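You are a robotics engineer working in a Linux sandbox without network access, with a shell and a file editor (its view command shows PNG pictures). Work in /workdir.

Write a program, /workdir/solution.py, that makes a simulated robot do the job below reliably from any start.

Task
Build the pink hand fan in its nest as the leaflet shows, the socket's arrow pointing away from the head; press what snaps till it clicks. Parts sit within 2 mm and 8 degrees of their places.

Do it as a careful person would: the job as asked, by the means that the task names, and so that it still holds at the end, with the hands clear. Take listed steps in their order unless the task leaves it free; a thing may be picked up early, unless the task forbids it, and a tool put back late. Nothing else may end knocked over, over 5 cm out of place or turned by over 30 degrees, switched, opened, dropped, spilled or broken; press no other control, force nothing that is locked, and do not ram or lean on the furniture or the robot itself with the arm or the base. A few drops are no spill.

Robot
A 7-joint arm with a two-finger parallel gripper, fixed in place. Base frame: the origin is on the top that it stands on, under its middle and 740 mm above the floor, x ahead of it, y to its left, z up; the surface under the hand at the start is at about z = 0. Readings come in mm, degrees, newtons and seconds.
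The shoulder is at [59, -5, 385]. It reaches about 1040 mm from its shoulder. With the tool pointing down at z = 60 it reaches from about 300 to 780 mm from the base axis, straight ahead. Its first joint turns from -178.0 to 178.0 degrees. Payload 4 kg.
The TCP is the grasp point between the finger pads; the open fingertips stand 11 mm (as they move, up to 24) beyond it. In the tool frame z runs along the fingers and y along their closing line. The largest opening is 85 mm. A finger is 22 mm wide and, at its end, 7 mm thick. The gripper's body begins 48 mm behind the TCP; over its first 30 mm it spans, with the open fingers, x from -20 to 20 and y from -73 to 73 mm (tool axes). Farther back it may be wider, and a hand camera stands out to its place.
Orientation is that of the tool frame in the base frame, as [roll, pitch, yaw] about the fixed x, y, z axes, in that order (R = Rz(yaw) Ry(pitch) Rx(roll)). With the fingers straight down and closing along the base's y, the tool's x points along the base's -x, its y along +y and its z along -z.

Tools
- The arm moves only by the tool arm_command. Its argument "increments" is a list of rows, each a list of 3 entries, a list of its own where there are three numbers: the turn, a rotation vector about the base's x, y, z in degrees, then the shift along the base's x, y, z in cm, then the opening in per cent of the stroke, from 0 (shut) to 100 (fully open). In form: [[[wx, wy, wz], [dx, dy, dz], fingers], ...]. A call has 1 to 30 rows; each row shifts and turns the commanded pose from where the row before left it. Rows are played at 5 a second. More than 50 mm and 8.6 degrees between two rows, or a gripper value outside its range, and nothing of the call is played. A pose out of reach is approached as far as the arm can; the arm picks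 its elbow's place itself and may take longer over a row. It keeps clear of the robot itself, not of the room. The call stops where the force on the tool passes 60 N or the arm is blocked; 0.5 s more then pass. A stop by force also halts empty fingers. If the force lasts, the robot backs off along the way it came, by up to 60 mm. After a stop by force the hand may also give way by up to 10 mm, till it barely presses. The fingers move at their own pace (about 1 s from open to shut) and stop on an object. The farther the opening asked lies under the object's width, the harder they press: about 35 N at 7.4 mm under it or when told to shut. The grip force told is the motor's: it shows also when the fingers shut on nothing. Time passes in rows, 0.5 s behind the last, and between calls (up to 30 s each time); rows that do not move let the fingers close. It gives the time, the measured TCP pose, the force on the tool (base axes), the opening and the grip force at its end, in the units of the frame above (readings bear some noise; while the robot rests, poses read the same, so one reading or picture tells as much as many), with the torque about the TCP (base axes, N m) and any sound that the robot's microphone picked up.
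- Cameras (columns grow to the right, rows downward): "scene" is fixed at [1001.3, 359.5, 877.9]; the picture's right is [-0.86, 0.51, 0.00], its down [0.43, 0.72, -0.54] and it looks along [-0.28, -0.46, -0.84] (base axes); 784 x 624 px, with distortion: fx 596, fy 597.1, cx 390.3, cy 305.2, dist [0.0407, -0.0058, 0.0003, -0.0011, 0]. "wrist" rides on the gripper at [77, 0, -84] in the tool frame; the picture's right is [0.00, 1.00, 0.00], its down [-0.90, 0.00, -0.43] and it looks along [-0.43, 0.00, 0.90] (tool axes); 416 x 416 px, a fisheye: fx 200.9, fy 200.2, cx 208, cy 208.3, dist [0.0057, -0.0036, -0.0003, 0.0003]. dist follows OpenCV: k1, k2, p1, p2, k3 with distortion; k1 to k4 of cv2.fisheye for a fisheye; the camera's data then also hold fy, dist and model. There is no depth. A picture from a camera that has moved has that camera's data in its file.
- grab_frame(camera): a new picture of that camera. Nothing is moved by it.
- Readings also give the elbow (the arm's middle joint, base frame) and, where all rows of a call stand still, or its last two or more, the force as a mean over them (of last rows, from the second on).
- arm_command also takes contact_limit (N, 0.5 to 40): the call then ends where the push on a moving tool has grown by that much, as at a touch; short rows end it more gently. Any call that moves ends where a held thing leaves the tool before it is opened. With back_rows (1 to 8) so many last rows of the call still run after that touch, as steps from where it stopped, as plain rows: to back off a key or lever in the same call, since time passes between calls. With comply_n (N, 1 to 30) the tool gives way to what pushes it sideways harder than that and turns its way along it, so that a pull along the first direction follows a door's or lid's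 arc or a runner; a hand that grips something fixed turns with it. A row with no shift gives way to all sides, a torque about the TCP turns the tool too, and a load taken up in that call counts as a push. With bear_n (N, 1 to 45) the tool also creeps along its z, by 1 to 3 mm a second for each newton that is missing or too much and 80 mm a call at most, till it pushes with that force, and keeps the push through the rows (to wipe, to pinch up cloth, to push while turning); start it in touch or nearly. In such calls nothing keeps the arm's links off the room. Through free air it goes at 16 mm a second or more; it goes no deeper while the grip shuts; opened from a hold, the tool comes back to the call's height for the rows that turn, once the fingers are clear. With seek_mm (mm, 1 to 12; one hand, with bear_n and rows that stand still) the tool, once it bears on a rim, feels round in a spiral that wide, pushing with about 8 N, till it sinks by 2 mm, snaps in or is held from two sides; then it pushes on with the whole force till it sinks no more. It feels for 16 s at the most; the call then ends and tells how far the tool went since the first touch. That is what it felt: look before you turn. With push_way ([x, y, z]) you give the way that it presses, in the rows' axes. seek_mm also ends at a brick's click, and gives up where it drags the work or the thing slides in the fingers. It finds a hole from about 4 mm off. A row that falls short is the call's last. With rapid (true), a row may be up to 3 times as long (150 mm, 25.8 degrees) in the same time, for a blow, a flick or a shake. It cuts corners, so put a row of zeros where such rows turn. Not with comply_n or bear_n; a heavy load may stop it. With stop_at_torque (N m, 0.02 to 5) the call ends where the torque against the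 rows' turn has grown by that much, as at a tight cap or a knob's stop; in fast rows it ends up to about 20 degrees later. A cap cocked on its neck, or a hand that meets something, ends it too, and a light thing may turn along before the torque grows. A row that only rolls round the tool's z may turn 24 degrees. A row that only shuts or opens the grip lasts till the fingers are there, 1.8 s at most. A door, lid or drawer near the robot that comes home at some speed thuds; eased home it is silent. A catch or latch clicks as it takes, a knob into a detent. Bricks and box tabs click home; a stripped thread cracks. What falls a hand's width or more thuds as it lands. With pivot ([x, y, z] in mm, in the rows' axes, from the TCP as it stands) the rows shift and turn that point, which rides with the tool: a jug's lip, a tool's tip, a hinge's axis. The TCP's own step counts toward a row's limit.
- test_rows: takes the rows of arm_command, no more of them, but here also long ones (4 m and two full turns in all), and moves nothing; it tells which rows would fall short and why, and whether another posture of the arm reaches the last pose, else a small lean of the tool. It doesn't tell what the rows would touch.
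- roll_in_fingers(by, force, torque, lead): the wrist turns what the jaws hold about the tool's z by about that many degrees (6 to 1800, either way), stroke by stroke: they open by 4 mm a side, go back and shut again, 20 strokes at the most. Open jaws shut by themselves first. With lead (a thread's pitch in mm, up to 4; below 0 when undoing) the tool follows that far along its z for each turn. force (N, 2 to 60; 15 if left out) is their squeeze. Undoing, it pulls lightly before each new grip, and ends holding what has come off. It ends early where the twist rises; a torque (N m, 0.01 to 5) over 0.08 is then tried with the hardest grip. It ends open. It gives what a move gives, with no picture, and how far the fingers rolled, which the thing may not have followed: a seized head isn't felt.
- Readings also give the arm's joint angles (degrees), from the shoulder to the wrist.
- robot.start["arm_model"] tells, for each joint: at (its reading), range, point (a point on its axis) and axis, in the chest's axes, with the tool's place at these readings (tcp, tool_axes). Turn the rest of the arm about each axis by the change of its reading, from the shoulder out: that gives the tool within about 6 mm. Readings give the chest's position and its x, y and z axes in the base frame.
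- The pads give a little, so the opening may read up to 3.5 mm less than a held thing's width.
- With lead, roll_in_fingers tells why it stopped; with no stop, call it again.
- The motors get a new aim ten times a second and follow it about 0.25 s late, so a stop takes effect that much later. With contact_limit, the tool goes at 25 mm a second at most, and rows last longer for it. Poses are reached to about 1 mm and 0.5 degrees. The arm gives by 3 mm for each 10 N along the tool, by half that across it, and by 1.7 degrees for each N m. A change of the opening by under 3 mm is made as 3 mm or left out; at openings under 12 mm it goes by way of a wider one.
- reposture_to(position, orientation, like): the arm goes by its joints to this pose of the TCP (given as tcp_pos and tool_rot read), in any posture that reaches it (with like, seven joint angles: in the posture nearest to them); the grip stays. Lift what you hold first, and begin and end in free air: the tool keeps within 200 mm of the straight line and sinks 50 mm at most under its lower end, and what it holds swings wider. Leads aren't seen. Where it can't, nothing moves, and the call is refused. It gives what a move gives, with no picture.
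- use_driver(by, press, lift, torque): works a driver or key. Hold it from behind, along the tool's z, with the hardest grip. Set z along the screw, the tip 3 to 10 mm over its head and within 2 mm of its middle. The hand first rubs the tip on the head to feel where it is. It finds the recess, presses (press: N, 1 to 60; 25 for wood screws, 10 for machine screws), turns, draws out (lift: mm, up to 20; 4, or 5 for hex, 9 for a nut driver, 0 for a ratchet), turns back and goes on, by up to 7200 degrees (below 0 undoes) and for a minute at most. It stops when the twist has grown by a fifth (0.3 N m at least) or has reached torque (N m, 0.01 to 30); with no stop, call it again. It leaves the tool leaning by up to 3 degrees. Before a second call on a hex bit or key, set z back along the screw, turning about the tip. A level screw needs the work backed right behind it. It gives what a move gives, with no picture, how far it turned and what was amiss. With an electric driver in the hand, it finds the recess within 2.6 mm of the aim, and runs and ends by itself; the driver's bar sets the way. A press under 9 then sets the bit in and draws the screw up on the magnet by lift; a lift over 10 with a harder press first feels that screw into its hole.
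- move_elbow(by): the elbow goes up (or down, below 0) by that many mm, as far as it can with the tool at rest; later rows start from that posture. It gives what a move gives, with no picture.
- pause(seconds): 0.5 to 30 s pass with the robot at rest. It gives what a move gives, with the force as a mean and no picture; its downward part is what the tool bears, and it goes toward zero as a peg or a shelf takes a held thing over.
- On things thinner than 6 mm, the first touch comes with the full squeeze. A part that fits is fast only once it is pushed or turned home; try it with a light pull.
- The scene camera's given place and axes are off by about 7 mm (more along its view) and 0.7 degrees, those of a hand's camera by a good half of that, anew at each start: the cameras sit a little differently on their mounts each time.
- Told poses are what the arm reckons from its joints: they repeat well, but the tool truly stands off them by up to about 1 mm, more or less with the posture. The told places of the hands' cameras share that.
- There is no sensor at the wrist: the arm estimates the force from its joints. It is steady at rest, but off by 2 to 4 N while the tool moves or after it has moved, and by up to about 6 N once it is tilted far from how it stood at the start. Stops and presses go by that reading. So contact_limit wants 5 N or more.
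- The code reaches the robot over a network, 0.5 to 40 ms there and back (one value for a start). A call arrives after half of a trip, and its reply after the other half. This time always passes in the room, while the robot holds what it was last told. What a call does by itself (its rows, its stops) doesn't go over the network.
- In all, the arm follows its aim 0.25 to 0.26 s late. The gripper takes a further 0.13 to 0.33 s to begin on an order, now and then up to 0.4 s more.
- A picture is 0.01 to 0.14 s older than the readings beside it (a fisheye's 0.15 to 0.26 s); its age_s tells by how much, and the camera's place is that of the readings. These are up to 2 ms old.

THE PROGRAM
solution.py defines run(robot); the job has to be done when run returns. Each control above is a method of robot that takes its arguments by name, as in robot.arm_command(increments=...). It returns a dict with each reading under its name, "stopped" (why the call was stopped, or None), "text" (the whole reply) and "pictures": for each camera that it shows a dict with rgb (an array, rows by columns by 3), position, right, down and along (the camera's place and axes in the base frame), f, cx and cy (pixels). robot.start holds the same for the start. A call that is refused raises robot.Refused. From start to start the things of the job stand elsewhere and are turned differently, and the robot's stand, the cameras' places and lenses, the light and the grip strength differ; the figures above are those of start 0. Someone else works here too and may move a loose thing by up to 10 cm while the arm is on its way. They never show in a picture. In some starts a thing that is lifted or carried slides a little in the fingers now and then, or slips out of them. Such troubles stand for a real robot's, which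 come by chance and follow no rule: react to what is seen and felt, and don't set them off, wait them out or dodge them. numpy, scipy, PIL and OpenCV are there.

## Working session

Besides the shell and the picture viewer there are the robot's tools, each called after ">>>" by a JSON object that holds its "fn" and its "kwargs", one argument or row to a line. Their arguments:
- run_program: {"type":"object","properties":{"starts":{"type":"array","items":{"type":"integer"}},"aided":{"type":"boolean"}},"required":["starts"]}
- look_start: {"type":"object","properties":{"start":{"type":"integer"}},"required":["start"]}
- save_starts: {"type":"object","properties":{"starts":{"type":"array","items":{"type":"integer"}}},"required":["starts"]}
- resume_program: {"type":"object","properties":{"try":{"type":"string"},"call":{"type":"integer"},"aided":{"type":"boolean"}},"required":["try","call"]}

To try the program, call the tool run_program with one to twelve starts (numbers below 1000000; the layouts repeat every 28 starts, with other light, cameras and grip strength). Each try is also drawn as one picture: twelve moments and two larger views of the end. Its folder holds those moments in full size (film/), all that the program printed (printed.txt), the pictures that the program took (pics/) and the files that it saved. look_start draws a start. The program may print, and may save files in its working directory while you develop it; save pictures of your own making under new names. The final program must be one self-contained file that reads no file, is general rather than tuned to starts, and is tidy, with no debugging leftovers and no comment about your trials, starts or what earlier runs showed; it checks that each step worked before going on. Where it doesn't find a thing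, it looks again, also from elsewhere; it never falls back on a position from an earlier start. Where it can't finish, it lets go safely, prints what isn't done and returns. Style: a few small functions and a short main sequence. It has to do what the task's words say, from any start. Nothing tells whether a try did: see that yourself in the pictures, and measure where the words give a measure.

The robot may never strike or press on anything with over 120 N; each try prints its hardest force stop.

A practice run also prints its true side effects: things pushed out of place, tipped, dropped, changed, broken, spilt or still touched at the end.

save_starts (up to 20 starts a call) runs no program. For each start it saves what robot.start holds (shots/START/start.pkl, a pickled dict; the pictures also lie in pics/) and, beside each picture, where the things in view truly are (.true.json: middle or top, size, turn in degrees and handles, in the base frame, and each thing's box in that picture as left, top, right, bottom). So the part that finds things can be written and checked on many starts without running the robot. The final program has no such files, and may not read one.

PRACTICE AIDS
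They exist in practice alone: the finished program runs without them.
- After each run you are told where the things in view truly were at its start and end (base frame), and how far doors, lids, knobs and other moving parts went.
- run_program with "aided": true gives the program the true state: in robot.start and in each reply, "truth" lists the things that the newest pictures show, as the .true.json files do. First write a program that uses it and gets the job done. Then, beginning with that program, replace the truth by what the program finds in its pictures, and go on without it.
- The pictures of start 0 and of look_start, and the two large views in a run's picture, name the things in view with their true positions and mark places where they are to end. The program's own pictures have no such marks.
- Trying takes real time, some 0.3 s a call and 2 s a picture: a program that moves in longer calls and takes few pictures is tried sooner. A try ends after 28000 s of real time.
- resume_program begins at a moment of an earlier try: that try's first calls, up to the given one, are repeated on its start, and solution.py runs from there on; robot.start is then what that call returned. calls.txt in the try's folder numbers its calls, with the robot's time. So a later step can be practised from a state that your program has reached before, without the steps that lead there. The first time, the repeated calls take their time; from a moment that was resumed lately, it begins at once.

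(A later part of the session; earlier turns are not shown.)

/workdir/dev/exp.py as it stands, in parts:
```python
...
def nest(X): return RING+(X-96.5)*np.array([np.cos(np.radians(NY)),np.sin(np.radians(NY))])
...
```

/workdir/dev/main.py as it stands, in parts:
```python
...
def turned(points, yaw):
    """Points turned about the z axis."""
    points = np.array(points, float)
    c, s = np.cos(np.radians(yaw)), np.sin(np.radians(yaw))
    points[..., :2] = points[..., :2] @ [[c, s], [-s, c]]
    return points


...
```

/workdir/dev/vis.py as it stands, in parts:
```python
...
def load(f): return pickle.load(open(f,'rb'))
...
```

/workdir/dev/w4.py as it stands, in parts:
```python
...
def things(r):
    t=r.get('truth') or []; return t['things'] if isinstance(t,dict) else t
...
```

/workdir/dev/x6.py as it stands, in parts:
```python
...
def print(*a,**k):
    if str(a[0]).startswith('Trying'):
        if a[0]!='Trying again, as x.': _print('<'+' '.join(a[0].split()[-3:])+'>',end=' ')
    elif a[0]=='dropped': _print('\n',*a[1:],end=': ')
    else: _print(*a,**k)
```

>>> {"fn": "run_program", "kwargs": {
  "starts": [53,54,55,56,57,58,59,60,61,62,63,64],
  "aided": true
}}

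```text
start 53: the program ran to its end; ended at 283 s after 147 calls; force stops 0; side effects: none; picture: runs/040_start53/film.png
truly, at the start (base frame, mm): ribbed handle shell middle [676.0, -368.0, 11.0], turned 87.0 degrees; charging socket block middle [671.0, -478.0, 14.0], turned 87.0 degrees; fan battery cell middle [512.0, -193.0, 12.0], turned 90.0 degrees; switch board middle [611.0, -319.0, 10.0], turned 87.0 degrees; head housing middle [628.0, 111.0, 31.0], turned 85.0 degrees; small motor middle [650.0, 203.0, 19.0], turned 85.0 degrees; front grille middle [497.0, 109.0, 8.0], turned 85.0 degrees; cell clip middle [607.0, -389.0, 11.0], turned 87.0 degrees; button cap middle [604.0, -459.0, 10.0], turned 87.0 degrees; loose impeller middle [584.0, 196.0, 12.0], turned 85.0 degrees; display cap middle [562.0, 106.0, 8.0], turned 85.0 degrees; front ring middle [502.0, 199.0, 9.0], turned 85.0 degrees; handle cover middle [542.0, -386.0, 13.0], turned 87.0 degrees; head parts tray middle [566.0, 148.0, 7.0], turned 85.0 degrees; hand fan leaflet middle [308.0, -206.0, 133.0], turned 83.0 degrees; boxed wrist strap middle [284.0, 196.0, 14.0], turned 90.0 degrees
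truly, at the end (base frame, mm): ribbed handle shell middle [615.0, -163.0, 32.0], turned 90.0 degrees; charging socket block middle [615.0, -217.0, 37.0], turned 90.0 degrees; fan battery cell middle [615.0, -176.0, 36.0], turned 90.0 degrees; switch board middle [616.0, -129.0, 40.0], turned 90.0 degrees; head housing middle [615.0, -74.0, 39.0], turned 97.0 degrees; small motor middle [650.0, 203.0, 19.0], turned 85.0 degrees; front grille middle [497.0, 109.0, 8.0], turned 85.0 degrees; cell clip middle [615.0, -177.0, 40.0], turned 90.0 degrees; button cap middle [616.0, -129.0, 47.0], turned 89.0 degrees; loose impeller middle [585.0, 196.0, 12.0], turned 85.0 degrees; display cap middle [562.0, 106.0, 8.0], turned 85.0 degrees; front ring middle [502.0, 199.0, 9.0], turned 85.0 degrees; handle cover middle [542.0, -386.0, 13.0], turned 87.0 degrees; handle parts tray middle [610.0, -389.0, 7.0], turned 87.0 degrees; hand fan leaflet middle [308.0, -206.0, 133.0], turned 83.0 degrees
Trying again, as the head housing was not in its place.
Not done, as the head housing was not found. Still to fit: head housing, motor, impeller, front grille, display cap, front ring, handle cover

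start 54: the program ran to its end; ended at 430 s after 223 calls; force stops 0; side effects: none; picture: runs/040_start54/film.png
truly, at the start (base frame, mm): ribbed handle shell middle [680.0, -323.0, 11.0], turned 90.0 degrees; charging socket block middle [680.0, -433.0, 14.0], turned 90.0 degrees; fan battery cell middle [516.0, -154.0, 9.0], turned 99.0 degrees; switch board middle [612.0, -278.0, 10.0], turned 90.0 degrees; head housing middle [758.0, 152.0, 31.0], turned 100.0 degrees; small motor middle [756.0, 248.0, 19.0], turned 100.0 degrees; front grille middle [632.0, 116.0, 8.0], turned 100.0 degrees; cell clip middle [612.0, -348.0, 11.0], turned 90.0 degrees; button cap middle [612.0, -418.0, 10.0], turned 90.0 degrees; loose impeller middle [694.0, 223.0, 12.0], turned 100.0 degrees; display cap middle [696.0, 130.0, 8.0], turned 100.0 degrees; front ring middle [613.0, 204.0, 9.0], turned 100.0 degrees; handle cover middle [547.0, -348.0, 13.0], turned 90.0 degrees; hand fan leaflet middle [358.0, -151.0, 133.0], turned 83.0 degrees; handle parts tray middle [615.0, -348.0, 7.0], turned 90.0 degrees
truly, at the end (base frame, mm): ribbed handle shell middle [666.0, -113.0, 32.0], turned 90.0 degrees; head housing middle [665.0, -26.0, 35.0], turned 90.0 degrees; front grille middle [666.0, -17.0, 62.0], turned 89.0 degrees; button cap middle [666.0, -79.0, 47.0], turned 90.0 degrees; loose impeller middle [665.0, -16.0, 49.0], turned 89.0 degrees; display cap middle [666.0, -17.0, 65.0], turned 89.0 degrees; front ring middle [665.0, -16.0, 63.0], turned 89.0 degrees; handle cover middle [666.0, -113.0, 42.0], turned 90.0 degrees; handle parts tray middle [615.0, -348.0, 7.0], turned 90.0 degrees; hand fan leaflet middle [358.0,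 -151.0, 133.0], turned 83.0 degrees; head parts tray middle [688.0, 172.0, 7.0], turned 100.0 degrees
The fan is built.

start 55: the program ran to its end; ended at 364 s after 198 calls; force stops 0; side effects: none; picture: runs/040_start55/film.png
truly, at the start (base frame, mm): ribbed handle shell middle [615.0, -319.0, 11.0], turned 88.0 degrees; charging socket block middle [612.0, -429.0, 14.0], turned 88.0 degrees; fan battery cell middle [512.0, -143.0, 12.0], turned 90.0 degrees; switch board middle [549.0, -272.0, 10.0], turned 88.0 degrees; head housing middle [711.0, 205.0, 31.0], turned 113.0 degrees; small motor middle [688.0, 298.0, 19.0], turned 113.0 degrees; front grille middle [596.0, 143.0, 8.0], turned 113.0 degrees; cell clip middle [546.0, -342.0, 11.0], turned 88.0 degrees; button cap middle [544.0, -412.0, 10.0], turned 88.0 degrees; loose impeller middle [633.0, 261.0, 12.0], turned 113.0 degrees; display cap middle [655.0, 170.0, 8.0], turned 113.0 degrees; front ring middle [558.0, 225.0, 9.0], turned 113.0 degrees; handle cover middle [482.0, -340.0, 13.0], turned 88.0 degrees; hand fan leaflet middle [315.0, -32.0, 133.0], turned 90.0 degrees; boxed wrist strap middle [284.0, 246.0, 14.0], turned 90.0 degrees; head parts tray middle [638.0, 209.0, 7.0], turned 113.0 degrees
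truly, at the end (base frame, mm): ribbed handle shell middle [616.0, -113.0, 32.0], turned 90.0 degrees; head housing middle [615.0, -26.0, 35.0], turned 90.0 degrees; front grille middle [615.0, -18.0, 62.0], turned 89.0 degrees; button cap middle [616.0, -79.0, 47.0], turned 91.0 degrees; loose impeller middle [615.0, -16.0, 49.0], turned 89.0 degrees; display cap middle [615.0, -18.0, 65.0], turned 89.0 degrees; front ring middle [615.0, -17.0, 63.0], turned 90.0 degrees; handle cover middle [616.0, -113.0, 42.0], turned 90.0 degrees; handle parts tray middle [549.0, -342.0, 7.0], turned 88.0 degrees; hand fan leaflet middle [315.0, -32.0, 133.0], turned 90.0 degrees; head parts tray middle [638.0, 210.0, 7.0], turned 113.0 degrees
The fan is built.

start 56: the program ran to its end; ended at 435 s after 223 calls; force stops 0; side effects: none; picture: runs/040_start56/film.png
truly, at the start (base frame, mm): ribbed handle shell middle [688.0, -318.0, 11.0], turned 93.0 degrees; charging socket block middle [693.0, -428.0, 14.0], turned 93.0 degrees; fan battery cell middle [514.0, -111.0, 9.0], turned 78.0 degrees; switch board middle [618.0, -277.0, 10.0], turned 93.0 degrees; head housing middle [778.0, 170.0, 31.0], turned 94.0 degrees; small motor middle [787.0, 266.0, 19.0], turned 94.0 degrees; front grille middle [649.0, 149.0, 8.0], turned 94.0 degrees; cell clip middle [621.0, -347.0, 11.0], turned 93.0 degrees; button cap middle [624.0, -416.0, 10.0], turned 93.0 degrees; loose impeller middle [723.0, 248.0, 12.0], turned 94.0 degrees; display cap middle [714.0, 156.0, 8.0], turned 94.0 degrees; front ring middle [640.0, 239.0, 9.0], turned 94.0 degrees; handle cover middle [556.0, -349.0, 13.0], turned 93.0 degrees; boxed wrist strap middle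 [334.0, 246.0, 14.0], turned 90.0 degrees; boxed wrist strap middle [336.0, 297.0, 14.0], turned 89.0 degrees; boxed wrist strap middle [263.0, 246.0, 14.0], turned 90.0 degrees
truly, at the end (base frame, mm): ribbed handle shell middle [665.0, -113.0, 32.0], turned 90.0 degrees; head housing middle [665.0, -27.0, 35.0], turned 90.0 degrees; front grille middle [665.0, -17.0, 62.0], turned 90.0 degrees; button cap middle [666.0, -79.0, 47.0], turned 91.0 degrees; loose impeller middle [665.0, -17.0, 49.0], turned 91.0 degrees; display cap middle [665.0, -17.0, 65.0], turned 90.0 degrees; front ring middle [665.0, -17.0, 63.0], turned 89.0 degrees; handle cover middle [665.0, -114.0, 42.0], turned 90.0 degrees; handle parts tray middle [624.0, -346.0, 7.0], turned 93.0 degrees; hand fan leaflet middle [341.0, -136.0, 133.0], turned 89.0 degrees; head parts tray middle [711.0, 198.0, 7.0], turned 94.0 degrees
The fan is built.

start 57: the program ran to its end; ended at 371 s after 198 calls; force stops 0; side effects: none; picture: runs/040_start57/film.png
truly, at the start (base frame, mm): ribbed handle shell middle [638.0, -277.0, 11.0], turned 88.0 degrees; charging socket block middle [635.0, -387.0, 14.0], turned 88.0 degrees; fan battery cell middle [457.0, -39.0, 9.0], turned 95.0 degrees; switch board middle [572.0, -230.0, 10.0], turned 88.0 degrees; head housing middle [665.0, 206.0, 31.0], turned 66.0 degrees; small motor middle [717.0, 287.0, 19.0], turned 66.0 degrees; front grille middle [541.0, 247.0, 8.0], turned 66.0 degrees; cell clip middle [570.0, -300.0, 11.0], turned 88.0 degrees; button cap middle [567.0, -370.0, 10.0], turned 88.0 degrees; loose impeller middle [652.0, 301.0, 12.0], turned 66.0 degrees; display cap middle [602.0, 223.0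, 8.0], turned 66.0 degrees; front ring middle [575.0, 331.0, 9.0], turned 66.0 degrees; handle cover middle [505.0, -298.0, 13.0], turned 88.0 degrees; boxed wrist strap middle [284.0, 296.0, 14.0], turned 90.0 degrees; boxed wrist strap middle [286.0, 347.0, 14.0], turned 89.0 degrees; head parts tray middle [619.0, 262.0, 7.0], turned 66.0 degrees
truly, at the end (base frame, mm): ribbed handle shell middle [615.0, -63.0, 32.0], turned 90.0 degrees; head housing middle [615.0, 23.0, 35.0], turned 90.0 degrees; front grille middle [615.0, 33.0, 62.0], turned 90.0 degrees; button cap middle [614.0, -28.0, 47.0], turned 90.0 degrees; loose impeller middle [615.0, 33.0, 49.0], turned 89.0 degrees; display cap middle [615.0, 33.0, 65.0], turned 91.0 degrees; front ring middle [615.0, 33.0, 63.0], turned 90.0 degrees; handle cover middle [615.0, -63.0, 42.0], turned 90.0 degrees; handle parts tray middle [573.0, -300.0, 7.0], turned 88.0 degrees; hand fan leaflet middle [302.0, -122.0, 133.0], turned 84.0 degrees; head parts tray middle [619.0, 262.0, 7.0], turned 66.0 degrees
The fan is built.

start 58: the program ran to its end; ended at 414 s after 211 calls; force stops 0; side effects: none; picture: runs/040_start58/film.png
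truly, at the start (base frame, mm): ribbed handle shell middle [700.0, -273.0, 11.0], turned 89.0 degrees; charging socket block middle [697.0, -383.0, 14.0], turned 89.0 degrees; fan battery cell middle [459.0, -76.0, 9.0], turned 76.0 degrees; switch board middle [633.0, -226.0, 10.0], turned 89.0 degrees; head housing middle [695.0, 241.0, 31.0], turned 102.0 degrees; small motor middle [691.0, 336.0, 19.0], turned 102.0 degrees; front grille middle [570.0, 202.0, 8.0], turned 102.0 degrees; cell clip middle [631.0, -296.0, 11.0], turned 89.0 degrees; button cap middle [630.0, -366.0, 10.0], turned 89.0 degrees; loose impeller middle [630.0, 311.0, 12.0], turned 102.0 degrees; display cap middle [634.0, 217.0, 8.0], turned 102.0 degrees; front ring middle [549.0, 290.0, 9.0], turned 102.0 degrees; handle cover middle [566.0, -294.0, 13.0], turned 89.0 degrees; hand fan leaflet middle [304.0, -78.0, 133.0], turned 85.0 degrees; handle parts tray middle [634.0, -296.0, 7.0], turned 89.0 degrees
truly, at the end (base frame, mm): ribbed handle shell middle [615.0, -63.0, 32.0], turned 90.0 degrees; head housing middle [615.0, 24.0, 35.0], turned 90.0 degrees; front grille middle [615.0, 33.0, 62.0], turned 90.0 degrees; button cap middle [615.0, -29.0, 47.0], turned 90.0 degrees; loose impeller middle [615.0, 33.0, 49.0], turned 89.0 degrees; display cap middle [615.0, 33.0, 65.0], turned 90.0 degrees; front ring middle [615.0, 33.0, 63.0], turned 90.0 degrees; handle cover middle [615.0, -63.0, 42.0], turned 90.0 degrees; handle parts tray middle [634.0, -296.0, 7.0], turned 89.0 degrees; hand fan leaflet middle [304.0, -78.0, 133.0], turned 85.0 degrees; head parts tray middle [625.0, 260.0, 7.0], turned 102.0 degrees
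The fan is built.

start 59: the program ran to its end; ended at 423 s after 222 calls; force stops 0; side effects: none; picture: runs/040_start59/film.png
truly, at the start (base frame, mm): ribbed handle shell middle [733.0, -323.0, 11.0], turned 86.0 degrees; charging socket block middle [726.0, -433.0, 14.0], turned 86.0 degrees; fan battery cell middle [569.0, -42.0, 9.0], turned 110.0 degrees; switch board middle [669.0, -273.0, 10.0], turned 86.0 degrees; head housing middle [713.0, 172.0, 31.0], turned 116.0 degrees; small motor middle [685.0, 263.0, 19.0], turned 116.0 degrees; front grille middle [602.0, 103.0, 8.0], turned 116.0 degrees; cell clip middle [664.0, -343.0, 11.0], turned 86.0 degrees; button cap middle [659.0, -413.0, 10.0], turned 86.0 degrees; loose impeller middle [632.0, 223.0, 12.0], turned 116.0 degrees; display cap middle [659.0, 134.0, 8.0], turned 116.0 degrees; front ring middle [560.0, 183.0, 9.0], turned 116.0 degrees; handle cover middle [599.0, -339.0, 13.0], turned 86.0 degrees; hand fan leaflet middle [421.0, -213.0, 133.0], turned 89.0 degrees; handle parts tray middle [667.0, -343.0, 7.0], turned 86.0 degrees
truly, at the end (base frame, mm): ribbed handle shell middle [715.0, -113.0, 32.0], turned 90.0 degrees; head housing middle [715.0, -27.0, 35.0], turned 90.0 degrees; front grille middle [716.0, -18.0, 62.0], turned 89.0 degrees; button cap middle [715.0, -79.0, 47.0], turned 89.0 degrees; loose impeller middle [715.0, -17.0, 49.0], turned 88.0 degrees; display cap middle [716.0, -18.0, 65.0], turned 89.0 degrees; front ring middle [715.0, -17.0, 63.0], turned 90.0 degrees; handle cover middle [715.0, -113.0, 42.0], turned 90.0 degrees; handle parts tray middle [667.0, -343.0, 7.0], turned 86.0 degrees; hand fan leaflet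 middle [421.0, -213.0, 133.0], turned 89.0 degrees; head parts tray middle [641.0, 172.0, 7.0], turned 116.0 degrees
The fan is built.

start 60: the program ran to its end; ended at 435 s after 235 calls; force stops 0; side effects: none; picture: runs/040_start60/film.png
truly, at the start (base frame, mm): ribbed handle shell middle [703.0, -137.0, 11.0], turned -173.0 degrees; charging socket block middle [812.0, -123.0, 14.0], turned -173.0 degrees; fan battery cell middle [463.0, -392.0, 9.0], turned 160.0 degrees; switch board middle [667.0, -210.0, 10.0], turned -173.0 degrees; head housing middle [228.0, -192.0, 31.0], turned -156.0 degrees; small motor middle [135.0, -216.0, 19.0], turned -156.0 degrees; front grille middle [291.0, -306.0, 8.0], turned -156.0 degrees; cell clip middle [736.0, -201.0, 11.0], turned -173.0 degrees; button cap middle [806.0, -193.0, 10.0], turned -173.0 degrees; loose impeller middle [173.0, -271.0, 12.0], turned -156.0 degrees; display cap middle [263.0, -247.0, 8.0], turned -156.0 degrees; front ring middle [210.0, -345.0, 9.0], turned -156.0 degrees; handle cover middle [744.0, -266.0, 13.0], turned -173.0 degrees; handle parts tray middle [736.0, -199.0, 7.0], turned -173.0 degrees
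truly, at the end (base frame, mm): ribbed handle shell middle [513.0, -235.0, 32.0], turned -180.0 degrees; head housing middle [426.0, -236.0, 35.0], turned -179.0 degrees; front grille middle [417.0, -235.0, 62.0], turned 179.0 degrees; button cap middle [479.0, -235.0, 47.0], turned -180.0 degrees; loose impeller middle [417.0, -235.0, 49.0], turned -180.0 degrees; display cap middle [417.0, -235.0, 65.0], turned -179.0 degrees; front ring middle [417.0, -236.0, 63.0], turned -179.0 degrees; handle cover middle [513.0, -235.0, 42.0], turned -180.0 degrees; handle parts tray middle [736.0, -198.0, 7.0], turned -173.0 degrees; hand fan leaflet middle [451.0, -531.0, 133.0], turned 179.0 degrees; head parts tray middle [224.0, -265.0, 7.0], turned -156.0 degrees
The fan is built.

start 61: the program ran to its end; ended at 475 s after 226 calls; force stops 0; side effects: none; picture: runs/040_start61/film.png
truly, at the start (base frame, mm): ribbed handle shell middle [683.0, -316.0, 11.0], turned 89.0 degrees; charging socket block middle [682.0, -426.0, 14.0], turned 89.0 degrees; fan battery cell middle [505.0, -94.0, 9.0], turned 87.0 degrees; switch board middle [615.0, -271.0, 10.0], turned 89.0 degrees; head housing middle [672.0, 157.0, 31.0], turned 89.0 degrees; small motor middle [688.0, 252.0, 19.0], turned 89.0 degrees; front grille middle [541.0, 147.0, 8.0], turned 89.0 degrees; cell clip middle [614.0, -341.0, 11.0], turned 89.0 degrees; button cap middle [614.0, -411.0, 10.0], turned 89.0 degrees; loose impeller middle [623.0, 240.0, 12.0], turned 89.0 degrees; display cap middle [606.0, 148.0, 8.0], turned 89.0 degrees; front ring middle [540.0, 237.0, 9.0], turned 89.0 degrees; handle cover middle [549.0, -340.0, 13.0], turned 89.0 degrees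; hand fan leaflet middle [366.0, -81.0, 133.0], turned 91.0 degrees
truly, at the end (base frame, mm): ribbed handle shell middle [665.0, -113.0, 32.0], turned 90.0 degrees; charging socket block middle [665.0, -166.0, 37.0], turned 90.0 degrees; fan battery cell middle [665.0, -126.0, 36.0], turned 90.0 degrees; switch board middle [665.0, -79.0, 40.0], turned 90.0 degrees; head housing middle [665.0, -27.0, 35.0], turned 89.0 degrees; front grille middle [666.0, -17.0, 62.0], turned 91.0 degrees; cell clip middle [665.0, -127.0, 40.0], turned 90.0 degrees; button cap middle [665.0, -79.0, 47.0], turned 90.0 degrees; loose impeller middle [665.0, -17.0, 49.0], turned 90.0 degrees; display cap middle [666.0, -17.0, 65.0], turned 91.0 degrees; front ring middle [666.0, -17.0, 63.0], turned 90.0 degrees; handle cover middle [549.0, -340.0, 13.0], turned 89.0 degrees; handle parts tray middle [617.0, -341.0, 7.0], turned 89.0 degrees; hand fan leaflet middle [366.0, -81.0, 133.0], turned 91.0 degrees
Not done, as the handle cover was not found. Still to fit: handle cover

start 62: the program ran to its end; ended at 442 s after 224 calls; force stops 0; side effects: none; picture: runs/040_start62/film.png
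truly, at the start (base frame, mm): ribbed handle shell middle [680.0, -223.0, 11.0], turned 90.0 degrees; charging socket block middle [680.0, -333.0, 14.0], turned 90.0 degrees; fan battery cell middle [562.0, -43.0, 12.0], turned 90.0 degrees; switch board middle [612.0, -178.0, 10.0], turned 90.0 degrees; head housing middle [724.0, 276.0, 31.0], turned 112.0 degrees; small motor middle [703.0, 370.0, 19.0], turned 112.0 degrees; front grille middle [608.0, 217.0, 8.0], turned 112.0 degrees; cell clip middle [612.0, -248.0, 11.0], turned 90.0 degrees; button cap middle [612.0, -318.0, 10.0], turned 90.0 degrees; loose impeller middle [647.0, 334.0, 12.0], turned 112.0 degrees; display cap middle [667.0, 243.0, 8.0], turned 112.0 degrees; front ring middle [572.0, 299.0, 9.0], turned 112.0 degrees; handle cover middle [547.0, -248.0, 13.0], turned 90.0 degrees; hand fan leaflet middle [344.0, -73.0, 133.0], turned 87.0 degrees; handle parts tray middle [615.0, -248.0, 7.0], turned 90.0 degrees
truly, at the end (base frame, mm): ribbed handle shell middle [665.0, -13.0, 32.0], turned 90.0 degrees; head housing middle [665.0, 74.0, 35.0], turned 89.0 degrees; front grille middle [666.0, 82.0, 62.0], turned 90.0 degrees; button cap middle [665.0, 21.0, 47.0], turned 90.0 degrees; loose impeller middle [665.0, 84.0, 49.0], turned 89.0 degrees; display cap middle [666.0, 82.0, 65.0], turned 90.0 degrees; front ring middle [665.0, 83.0, 63.0], turned 89.0 degrees; handle cover middle [665.0, -13.0, 42.0], turned 90.0 degrees; handle parts tray middle [615.0, -248.0, 7.0], turned 90.0 degrees; hand fan leaflet middle [344.0, -73.0, 133.0], turned 87.0 degrees; head parts tray middle [651.0, 283.0, 7.0], turned 112.0 degrees
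Trying again, as the handle shell stuck above its seat.
The fan is built.

start 63: the program ran to its end; ended at 437 s after 225 calls; force stops 0; side effects: none; picture: runs/040_start63/film.png
truly, at the start (base frame, mm): ribbed handle shell middle [684.0, -225.0, 11.0], turned 87.0 degrees; charging socket block middle [678.0, -335.0, 14.0], turned 87.0 degrees; fan battery cell middle [530.0, 88.0, 9.0], turned 58.0 degrees; switch board middle [618.0, -177.0, 10.0], turned 87.0 degrees; head housing middle [651.0, 249.0, 31.0], turned 85.0 degrees; small motor middle [675.0, 342.0, 19.0], turned 85.0 degrees; front grille middle [520.0, 249.0, 8.0], turned 85.0 degrees; cell clip middle [615.0, -247.0, 11.0], turned 87.0 degrees; button cap middle [611.0, -316.0, 10.0], turned 87.0 degrees; loose impeller middle [609.0, 335.0, 12.0], turned 85.0 degrees; display cap middle [585.0, 244.0, 8.0], turned 85.0 degrees; front ring middle [526.0, 338.0, 9.0], turned 85.0 degrees; handle cover middle [550.0, -243.0, 13.0], turned 87.0 degrees; hand fan leaflet middle [355.0, -91.0, 133.0], turned 96.0 degrees; handle parts tray middle [618.0, -247.0, 7.0], turned 87.0 degrees
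truly, at the end (base frame, mm): ribbed handle shell middle [665.0, -13.0, 32.0], turned 90.0 degrees; head housing middle [665.0, 74.0, 35.0], turned 90.0 degrees; front grille middle [666.0, 83.0, 62.0], turned 90.0 degrees; button cap middle [665.0, 21.0, 47.0], turned 86.0 degrees; loose impeller middle [665.0, 83.0, 49.0], turned 90.0 degrees; display cap middle [666.0, 83.0, 65.0], turned 90.0 degrees; front ring middle [665.0, 83.0, 63.0], turned 90.0 degrees; handle cover middle [665.0, -13.0, 42.0], turned 90.0 degrees; handle parts tray middle [618.0, -247.0, 7.0], turned 87.0 degrees; hand fan leaflet middle [355.0, -91.0, 133.0], turned 96.0 degrees; head parts tray middle [589.0, 287.0, 7.0], turned 85.0 degrees
Trying again, as the handle shell stuck above its seat.
Trying again, as the button cap could not be gripped.
The fan is built.

start 64: the program ran to its end; ended at 431 s after 222 calls; force stops 0; side effects: none; picture: runs/040_start64/film.png
truly, at the start (base frame, mm): ribbed handle shell middle [682.0, -318.0, 11.0], turned 89.0 degrees; charging socket block middle [680.0, -428.0, 14.0], turned 89.0 degrees; fan battery cell middle [533.0, -41.0, 9.0], turned 78.0 degrees; switch board middle [614.0, -271.0, 10.0], turned 89.0 degrees; head housing middle [747.0, 159.0, 31.0], turned 96.0 degrees; small motor middle [752.0, 254.0, 19.0], turned 96.0 degrees; front grille middle [619.0, 133.0, 8.0], turned 96.0 degrees; cell clip middle [613.0, -341.0, 11.0], turned 89.0 degrees; button cap middle [612.0, -411.0, 10.0], turned 89.0 degrees; loose impeller middle [689.0, 235.0, 12.0], turned 96.0 degrees; display cap middle [684.0, 142.0, 8.0], turned 96.0 degrees; front ring middle [607.0, 222.0, 9.0], turned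 96.0 degrees; handle cover middle [548.0, -340.0, 13.0], turned 89.0 degrees; hand fan leaflet middle [375.0, -55.0, 133.0], turned 88.0 degrees
truly, at the end (base frame, mm): ribbed handle shell middle [665.0, -113.0, 32.0], turned 90.0 degrees; head housing middle [665.0, -27.0, 35.0], turned 89.0 degrees; front grille middle [666.0, -17.0, 62.0], turned 89.0 degrees; button cap middle [665.0, -78.0, 47.0], turned 90.0 degrees; loose impeller middle [665.0, -17.0, 49.0], turned 88.0 degrees; display cap middle [666.0, -17.0, 65.0], turned 88.0 degrees; front ring middle [665.0, -17.0, 63.0], turned 89.0 degrees; handle cover middle [665.0, -113.0, 42.0], turned 90.0 degrees; handle parts tray middle [616.0, -341.0, 7.0], turned 89.0 degrees; hand fan leaflet middle [375.0, -55.0, 133.0], turned 88.0 degrees; head parts tray middle [679.0, 184.0, 7.0], turned 96.0 degrees
The fan is built.
```

```bash
cd /workdir && tail -45 runs/040_start53/log.txt; echo ------; tail -30 runs/040_start61/log.txt; python3 dev/slide.py 040
```

```text
  42 grasp socket block [-0.15 -0.09 -0.08] 20.00 [0.10 2.20 0.30]
  44 carried socket block None 20.00
  49 fit socket block 0.71 [701.9 -164.3 0.00 93.16]
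  52 grasp socket block [-0.04 0.05 0.39] 20.00 [0.10 1.70 0.80]
  54 carried socket block None 20.00
  55 touch socket block [-0.02 -0.44 0.40]
  60 pressed socket block -0.02
  61 candidate battery cell 0.85 [511.2 -192.8 3.00 89.74]
  63 fit battery cell 0.95 [511.4 -192.3 3.00 89.66]
  66 grasp battery cell [-0.44 -0.14 -0.35] 18.00 [0.40 1.80 0.70]
  68 carried battery cell None 18.00
  69 touch battery cell [-0.43 -0.32 -0.10]
  74 pressed battery cell 0.08
  75 candidate cell clip 0.76 [606.7 -388.9 4.00 84.59]
  77 fit cell clip 0.74 [606.7 -388.9 4.00 86.76]
  80 grasp cell clip [-0.31 0.64 -0.05] 24.00 [0.70 1.00 0.10]
  82 carried cell clip None 24.00
  83 touch cell clip [0.11 -0.72 1.60]
  84 HEARD : snap
  84 push cell clip [0.41 0.18 -2.50] True
  86 candidate switch board 0.73 [610.3 -319.2 4.00 86.88]
  88 fit switch board 0.68 [610.2 -319.1 4.00 87.50]
  91 grasp switch board [-0.52 0.07 0.38] 12.00 [-1.00 2.10 0.20]
  93 carried switch board None 12.00
  94 touch switch board [0.39 -0.59 0.20]
  99 pressed switch board -0.07
 100 candidate button cap 0.66 [603.3 -458.1 4.00 0.00]
 100 candidate button cap 0.48 [561.2 -328.6 4.00 0.00]
 102 fit button cap 0.76 [603.2 -458.9 4.00 87.50]
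 105 grasp button cap [0.16 0.28 0.08] 11.60 [-0.80 1.00 -0.50]
 107 carried button cap None 11.60
 108 touch button cap [0.74 -0.39 1.50]
 109 HEARD : snap
 109 push button cap [0.24 -0.69 -1.70] True
 111 candidate head housing 0.49 [628.8 119.3 0.00 86.93]
 113 fit head housing 0.84 [627.8 120.4 4.00 85.01]
 116 grasp head housing [0.62 0.02 0.83] 56.00 [-0.40 2.30 2.00]
 118 carried head housing None 55.50
 119 touch head housing [-0.48 -0.78 6.30]
 120 odd sought head housing [1.12 0.42 3.20]
 125 pressed head housing -5.09
 126 odd take out head housing -5.09
 126 candidate head housing 0.49 [628.8 119.3 0.00 86.93]
 128 fit head housing 0.00 [649.8 116.3 0.00 0.00]
cpu 23
------
 150 candidate impeller 0.63 [623.0 240.5 4.00 0.00]
 152 fit impeller 0.79 [622.8 239.2 4.00 89.35]
 155 grasp impeller [0.63 -0.37 -0.31] 13.60 [2.90 0.10 1.50]
 157 carried impeller None 13.60
 158 touch impeller [-0.11 -0.21 1.60]
 159 HEARD : snap
 159 push impeller [-0.31 -0.51 0.10] True
 161 candidate front grille 0.61 [541.2 146.5 4.00 0.00]
 163 fit front grille 0.60 [541.6 146.4 4.00 89.35]
 166 grasp front grille [-0.50 0.66 -0.35] 23.60 [2.30 -0.20 4.10]
 168 carried front grille None 23.60
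 169 touch front grille [-0.52 -0.61 0.10]
 174 pressed front grille 0.03
 177 check front grille [0.07 -0.89 0.00 0.00] 0.97
 177 candidate display cap 0.69 [606.3 147.6 4.00 0.00]
 179 fit display cap 0.75 [606.5 147.5 4.00 89.35]
 182 grasp display cap [-0.12 0.20 -0.36] 23.20 [1.00 0.00 -0.10]
 184 carried display cap None 23.20
 185 touch display cap [-0.24 -0.52 1.10]
 189 HEARD : snap
 190 pressed display cap -0.02
 191 candidate front ring 0.90 [539.3 236.7 4.00 0.00]
 193 fit front ring 0.83 [540.1 236.7 4.00 89.35]
 196 grasp front ring [-0.12 -0.51 -0.06] 56.40 [1.60 -0.20 2.60]
 198 carried front ring None 56.40
 199 touch front ring [-0.35 -0.51 0.50]
 204 HEARD : snap
 204 pressed front ring 0.01
 207 check handle shell [0.18 -0.06 0.00 -0.02] 0.99
cpu 50
040_start53 8
040_start54 15
040_start55 13
040_start56 15
040_start57 13
040_start58 14 #8 @118 head housing [0.6, 0.3, -2.2, 1.0, 0.0]
040_start59 15
040_start60 16
040_start61 13 #1 @26 handle shell [-0.5, 0.1, -3.7, 0.0, 0.0] #7 @116 button cap [0.4, -0.0, -1.8, 0.0, 0.0]
040_start62 16 #1 @26 handle shell [-0.3, 0.4, -6.4, 1.0, 0.0] #2 @30 handle shell [-0.4, 0.5, -5.3, 1.0, 0.0]
040_start63 15 #1 @26 handle shell [-1.0, 0.1, -4.3, 0.0, 0.0] #2 @30 handle shell [-1.0, -0.2, -4.2, 1.0, 0.0]
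040_start64 15
```

View /workdir/runs/040_start53/film.png

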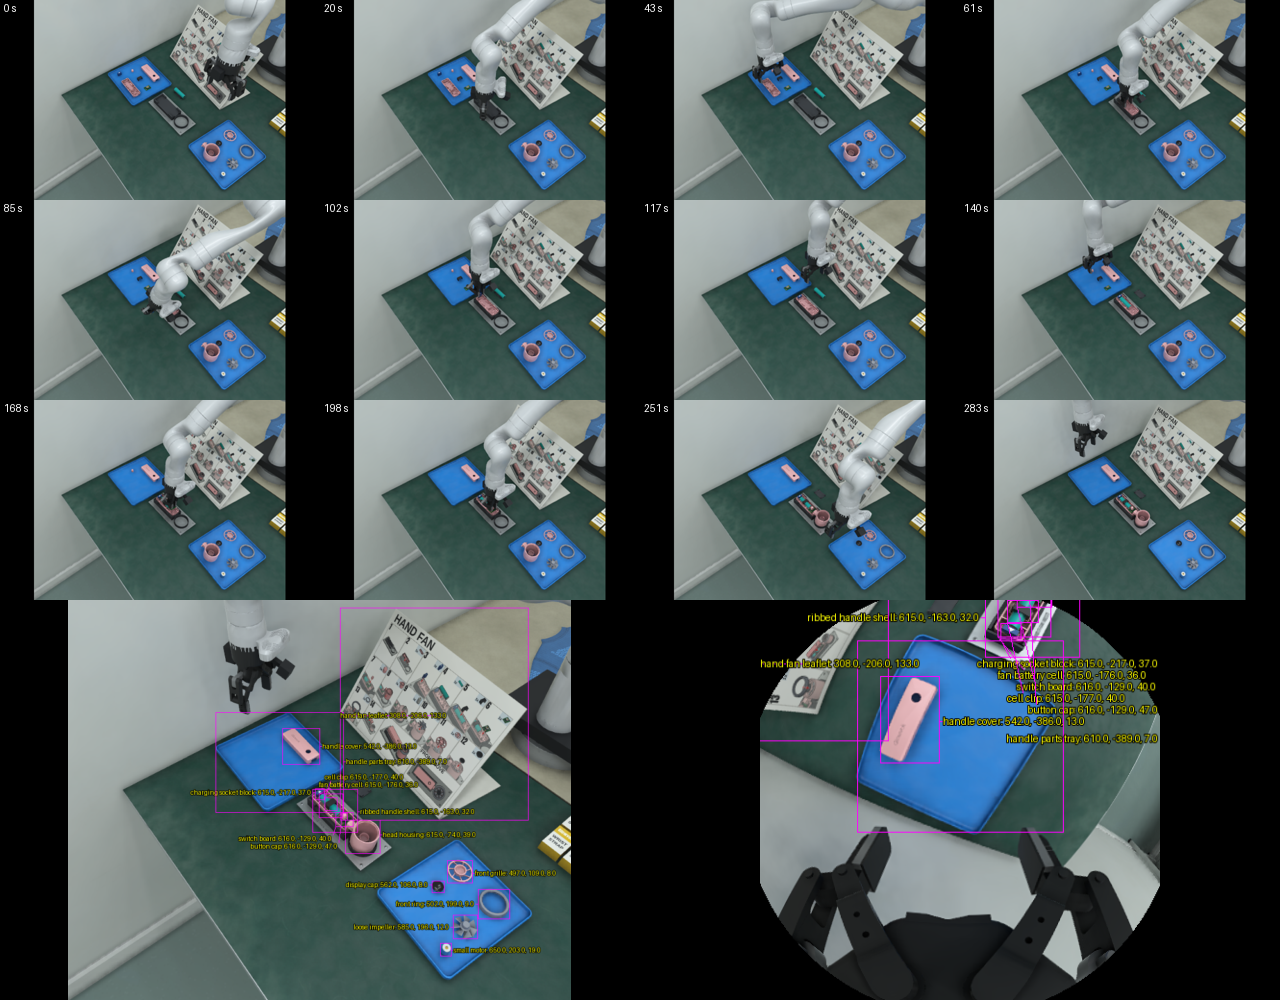

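```bash
cd /workdir && cat > /tmp/t.py <<'EOF'
exec(open('dev/ds.py').read())
L=load('runs/040_start53/log.pkl')
for l in L:
    if l[0]=='note' and l[2][0]=='calibrated': nest=np.array(l[2][1]); print(l[2])
for l in L:
    if l[0]=='arm_command' and 113<=l[1]<=127:
        r=l[3]; t=things(r).get('head housing')
        print(l[1],{k:v for k,v in l[2].items() if k!='increments'},np.round(turned(np.array(r['tcp_pos'])-nest[:3],-nest[3]),1),r['tool_rot'],r['ft_force'],r['finger_gap'],t and (np.round(turned(np.array(t['centre'])-nest[:3],-nest[3]),1),t['yaw'],t.get('tilt')), r['stopped'])
        if l[1]==120: print(r['text'][:900])
EOF
python3 /tmp/t.py; grep -n "check\|calibrated" runs/040_start53/log.txt; sed -n 1,30p runs/040_start53/log.txt; ls runs/040_start61/pics | tail -24
```

```text
['calibrated', array([ 614.53, -163.12,    0.  ,   89.95]), array([-0.15, -0.01, -0.06,  3.97,  3.55, -0.15]), np.float64(0.9832167832167832)]
114 {} [284.2 -13.5  83.4] [-179.9, 0.5, -4.8] [-0.2, 0.6, -0.7] 67.2 (array([274.1, -13.3,  31. ]), 85.0, 0) None
115 {'contact_limit': 8} [283.3 -13.4  64.4] [-179.9, 0.5, -4.7] [-0.8, 1.4, -0.2] 67.2 (array([274.1, -13.3,  31. ]), 85.0, 0) None
116 {} [283.5 -13.6  65.5] [179.9, 0.2, -4.8] [-0.4, 2.3, 2.0] 56.0 (array([274.1, -13.3,  31. ]), 85.0, 0) None
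117 {} [283.7 -12.5 106.4] [179.9, 0.2, -4.8] [-1.0, 0.9, -1.3] 56.0 (array([274.1, -12.3,  72. ]), 85.0, 0) None
118 {} [ 96.2  -0.8 106.6] [-179.8, 0.1, 0.0] [-0.3, 1.7, -0.2] 55.5 (array([87.1, -2.4, 73. ]), 97.0, 1) None
119 {'contact_limit': 7} [96.  -1.4 75.8] [179.8, -0.2, -0.1] [0.4, -0.7, 0.0] 55.5 (array([87.1, -2.4, 43. ]), 97.0, 1) stopped in row 11: the force on the tool changed by as much as was asked; the commanded pose now lies on the row's line, as far along as the tool got
120 {'bear_n': 12, 'seek_mm': 3, 'push_way': [0, 0, -1]} [97.6 -0.2 72.7] [177.6, -0.9, -0.9] [-0.5, 7.7, 7.6] 54.8 (array([87.1, -2.4, 41. ]), 100.0, 3) None
time: 235.6
tcp_pos: [614.8, -65.5, 72.7]
tool_rot: [177.6, -0.9, -0.9]
ft_force: [-0.5, 7.7, 7.6]
mean force: [-0.81, 2.55, 7.08]
moment: [-0.19, -0.13, -0.27]
finger_gap: 54.8
grasp_force: 32.7
joint angles: [9.3, 58.0, 26.7, 84.4, -29.9, 43.4, 27.0]
elbow: [415.2, 52.1, 605.0]
joints allow a turn about the tool's z of: [220.0, -210.0]
the tool went since the first touch: [-1.4, 1.2, -2.6]
chest position: [-0.0, -0.0, 384.7]
chest axes: [[1.0, 0.0, 0.0002], [0.0, 1.0, 0.0], [-0.0002, 0.0, 1.0]]
121 {} [97.7  0.1 72.9] [177.6, -0.9, -0.9] [-0.3, 1.2, 0.3] 59.2 (array([88.1, -1.4, 40. ]), 100.0, 6) None
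122 {} [91.6  0.9 98.7] [179.7, -0.6, -0.9] [-0.9, 1.0, -1.8] 59.2 (array([89.1, -1.4, 39. ]), 97.0, 8) None
123 {} [93.4  0.3 96.5] [179.6, 0.1, -0.9] [-0.2, 1.5, -1.6] 46.0 (array([89.1, -1.4, 39. ]), 97.0, 8) None
124 {'contact_limit': 7} [94.  -0.9 78.6] [-179.7, -0.3, -0.9] [-1.7, 1.1, 1.7] 46.0 (array([89.1, -1.4, 39. ]), 97.0, 8) stopped in row 6: the force on the tool changed by as much as was asked; the commanded pose now lies on the row's line, as far along as the tool got
125 {'contact_limit': 10} [95.  -0.7 78.2] [-179.9, -0.1, -0.9] [0.4, 1.0, 2.1] 46.4 (array([89.1, -1.4, 40. ]), 97.0, 9) stopped in row 4: the force on the tool changed by as much as was asked; the commanded pose now lies on the row's line, as far along as the tool got
126 {} [94.3  0.5 97.1] [179.3, 0.0, -1.0] [-0.9, 1.1, -0.4] 46.0 (array([89.1, -0.4, 39. ]), 97.0, 8) None
127 {} [205.   -7.1  99.3] [179.9, 0.1, 84.9] [-0.2, 1.1, -1.5] 84.8 (array([89.1, -0.4, 39. ]), 97.0, 8) None
2:  13 calibrated [614.5 -163.1 0.00 89.95] [-0.15 -0.01 -0.06 3.97 3.55 -0.15] 0.98
11:  35 check handle shell [-0.31 -0.36 0.00 0.01] 1.00
   0 nest [571.1 158.1 619.1 -367.6] 0.71 [628.1 -140.8 0.00 90.00]
  13 calibrated [614.5 -163.1 0.00 89.95] [-0.15 -0.01 -0.06 3.97 3.55 -0.15] 0.98
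  19 candidate handle shell 0.83 [675.7 -367.5 4.00 86.96]
  19 candidate handle shell 0.45 [676.7 -344.9 4.00 -93.07]
  19 candidate handle shell 0.43 [539.9 -407.2 4.00 -93.05]
  21 fit handle shell 0.87 [675.7 -367.8 4.00 86.97]
  24 grasp handle shell [-0.19 0.09 0.17] 40.00 [-0.40 1.00 1.20]
  26 carried handle shell None 40.00
  27 touch handle shell [-0.35 0.13 0.20]
  32 pressed handle shell 0.02
  35 check handle shell [-0.31 -0.36 0.00 0.01] 1.00
  35 candidate socket block 0.79 [670.1 -477.2 4.00 85.11]
  37 fit socket block 0.73 [670.2 -477.1 4.00 85.83]
  39 free place [0.07 -88.00 0.00] 40.79 31.20
  42 grasp socket block [-0.15 -0.09 -0.08] 20.00 [0.10 2.20 0.30]
  44 carried socket block None 20.00
  49 fit socket block 0.71 [701.9 -164.3 0.00 93.16]
  52 grasp socket block [-0.04 0.05 0.39] 20.00 [0.10 1.70 0.80]
  54 carried socket block None 20.00
  55 touch socket block [-0.02 -0.44 0.40]
  60 pressed socket block -0.02
  61 candidate battery cell 0.85 [511.2 -192.8 3.00 89.74]
  63 fit battery cell 0.95 [511.4 -192.3 3.00 89.66]
  66 grasp battery cell [-0.44 -0.14 -0.35] 18.00 [0.40 1.80 0.70]
  68 carried battery cell None 18.00
  69 touch battery cell [-0.43 -0.32 -0.10]
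  74 pressed battery cell 0.08
  75 candidate cell clip 0.76 [606.7 -388.9 4.00 84.59]
  77 fit cell clip 0.74 [606.7 -388.9 4.00 86.76]
  80 grasp cell clip [-0.31 0.64 -0.05] 24.00 [0.70 1.00 0.10]
212_wrist.json
212_wrist.png
227_wrist.json
227_wrist.png
242_wrist.json
242_wrist.png
245_wrist.json
245_wrist.png
247_wrist.json
247_wrist.png
249_wrist.json
249_wrist.png
251_wrist.json
251_wrist.png
253_wrist.json
253_wrist.png
256_wrist.json
256_wrist.png
258_wrist.json
258_wrist.png
260_wrist.json
260_wrist.png
262_wrist.json
262_wrist.png
```

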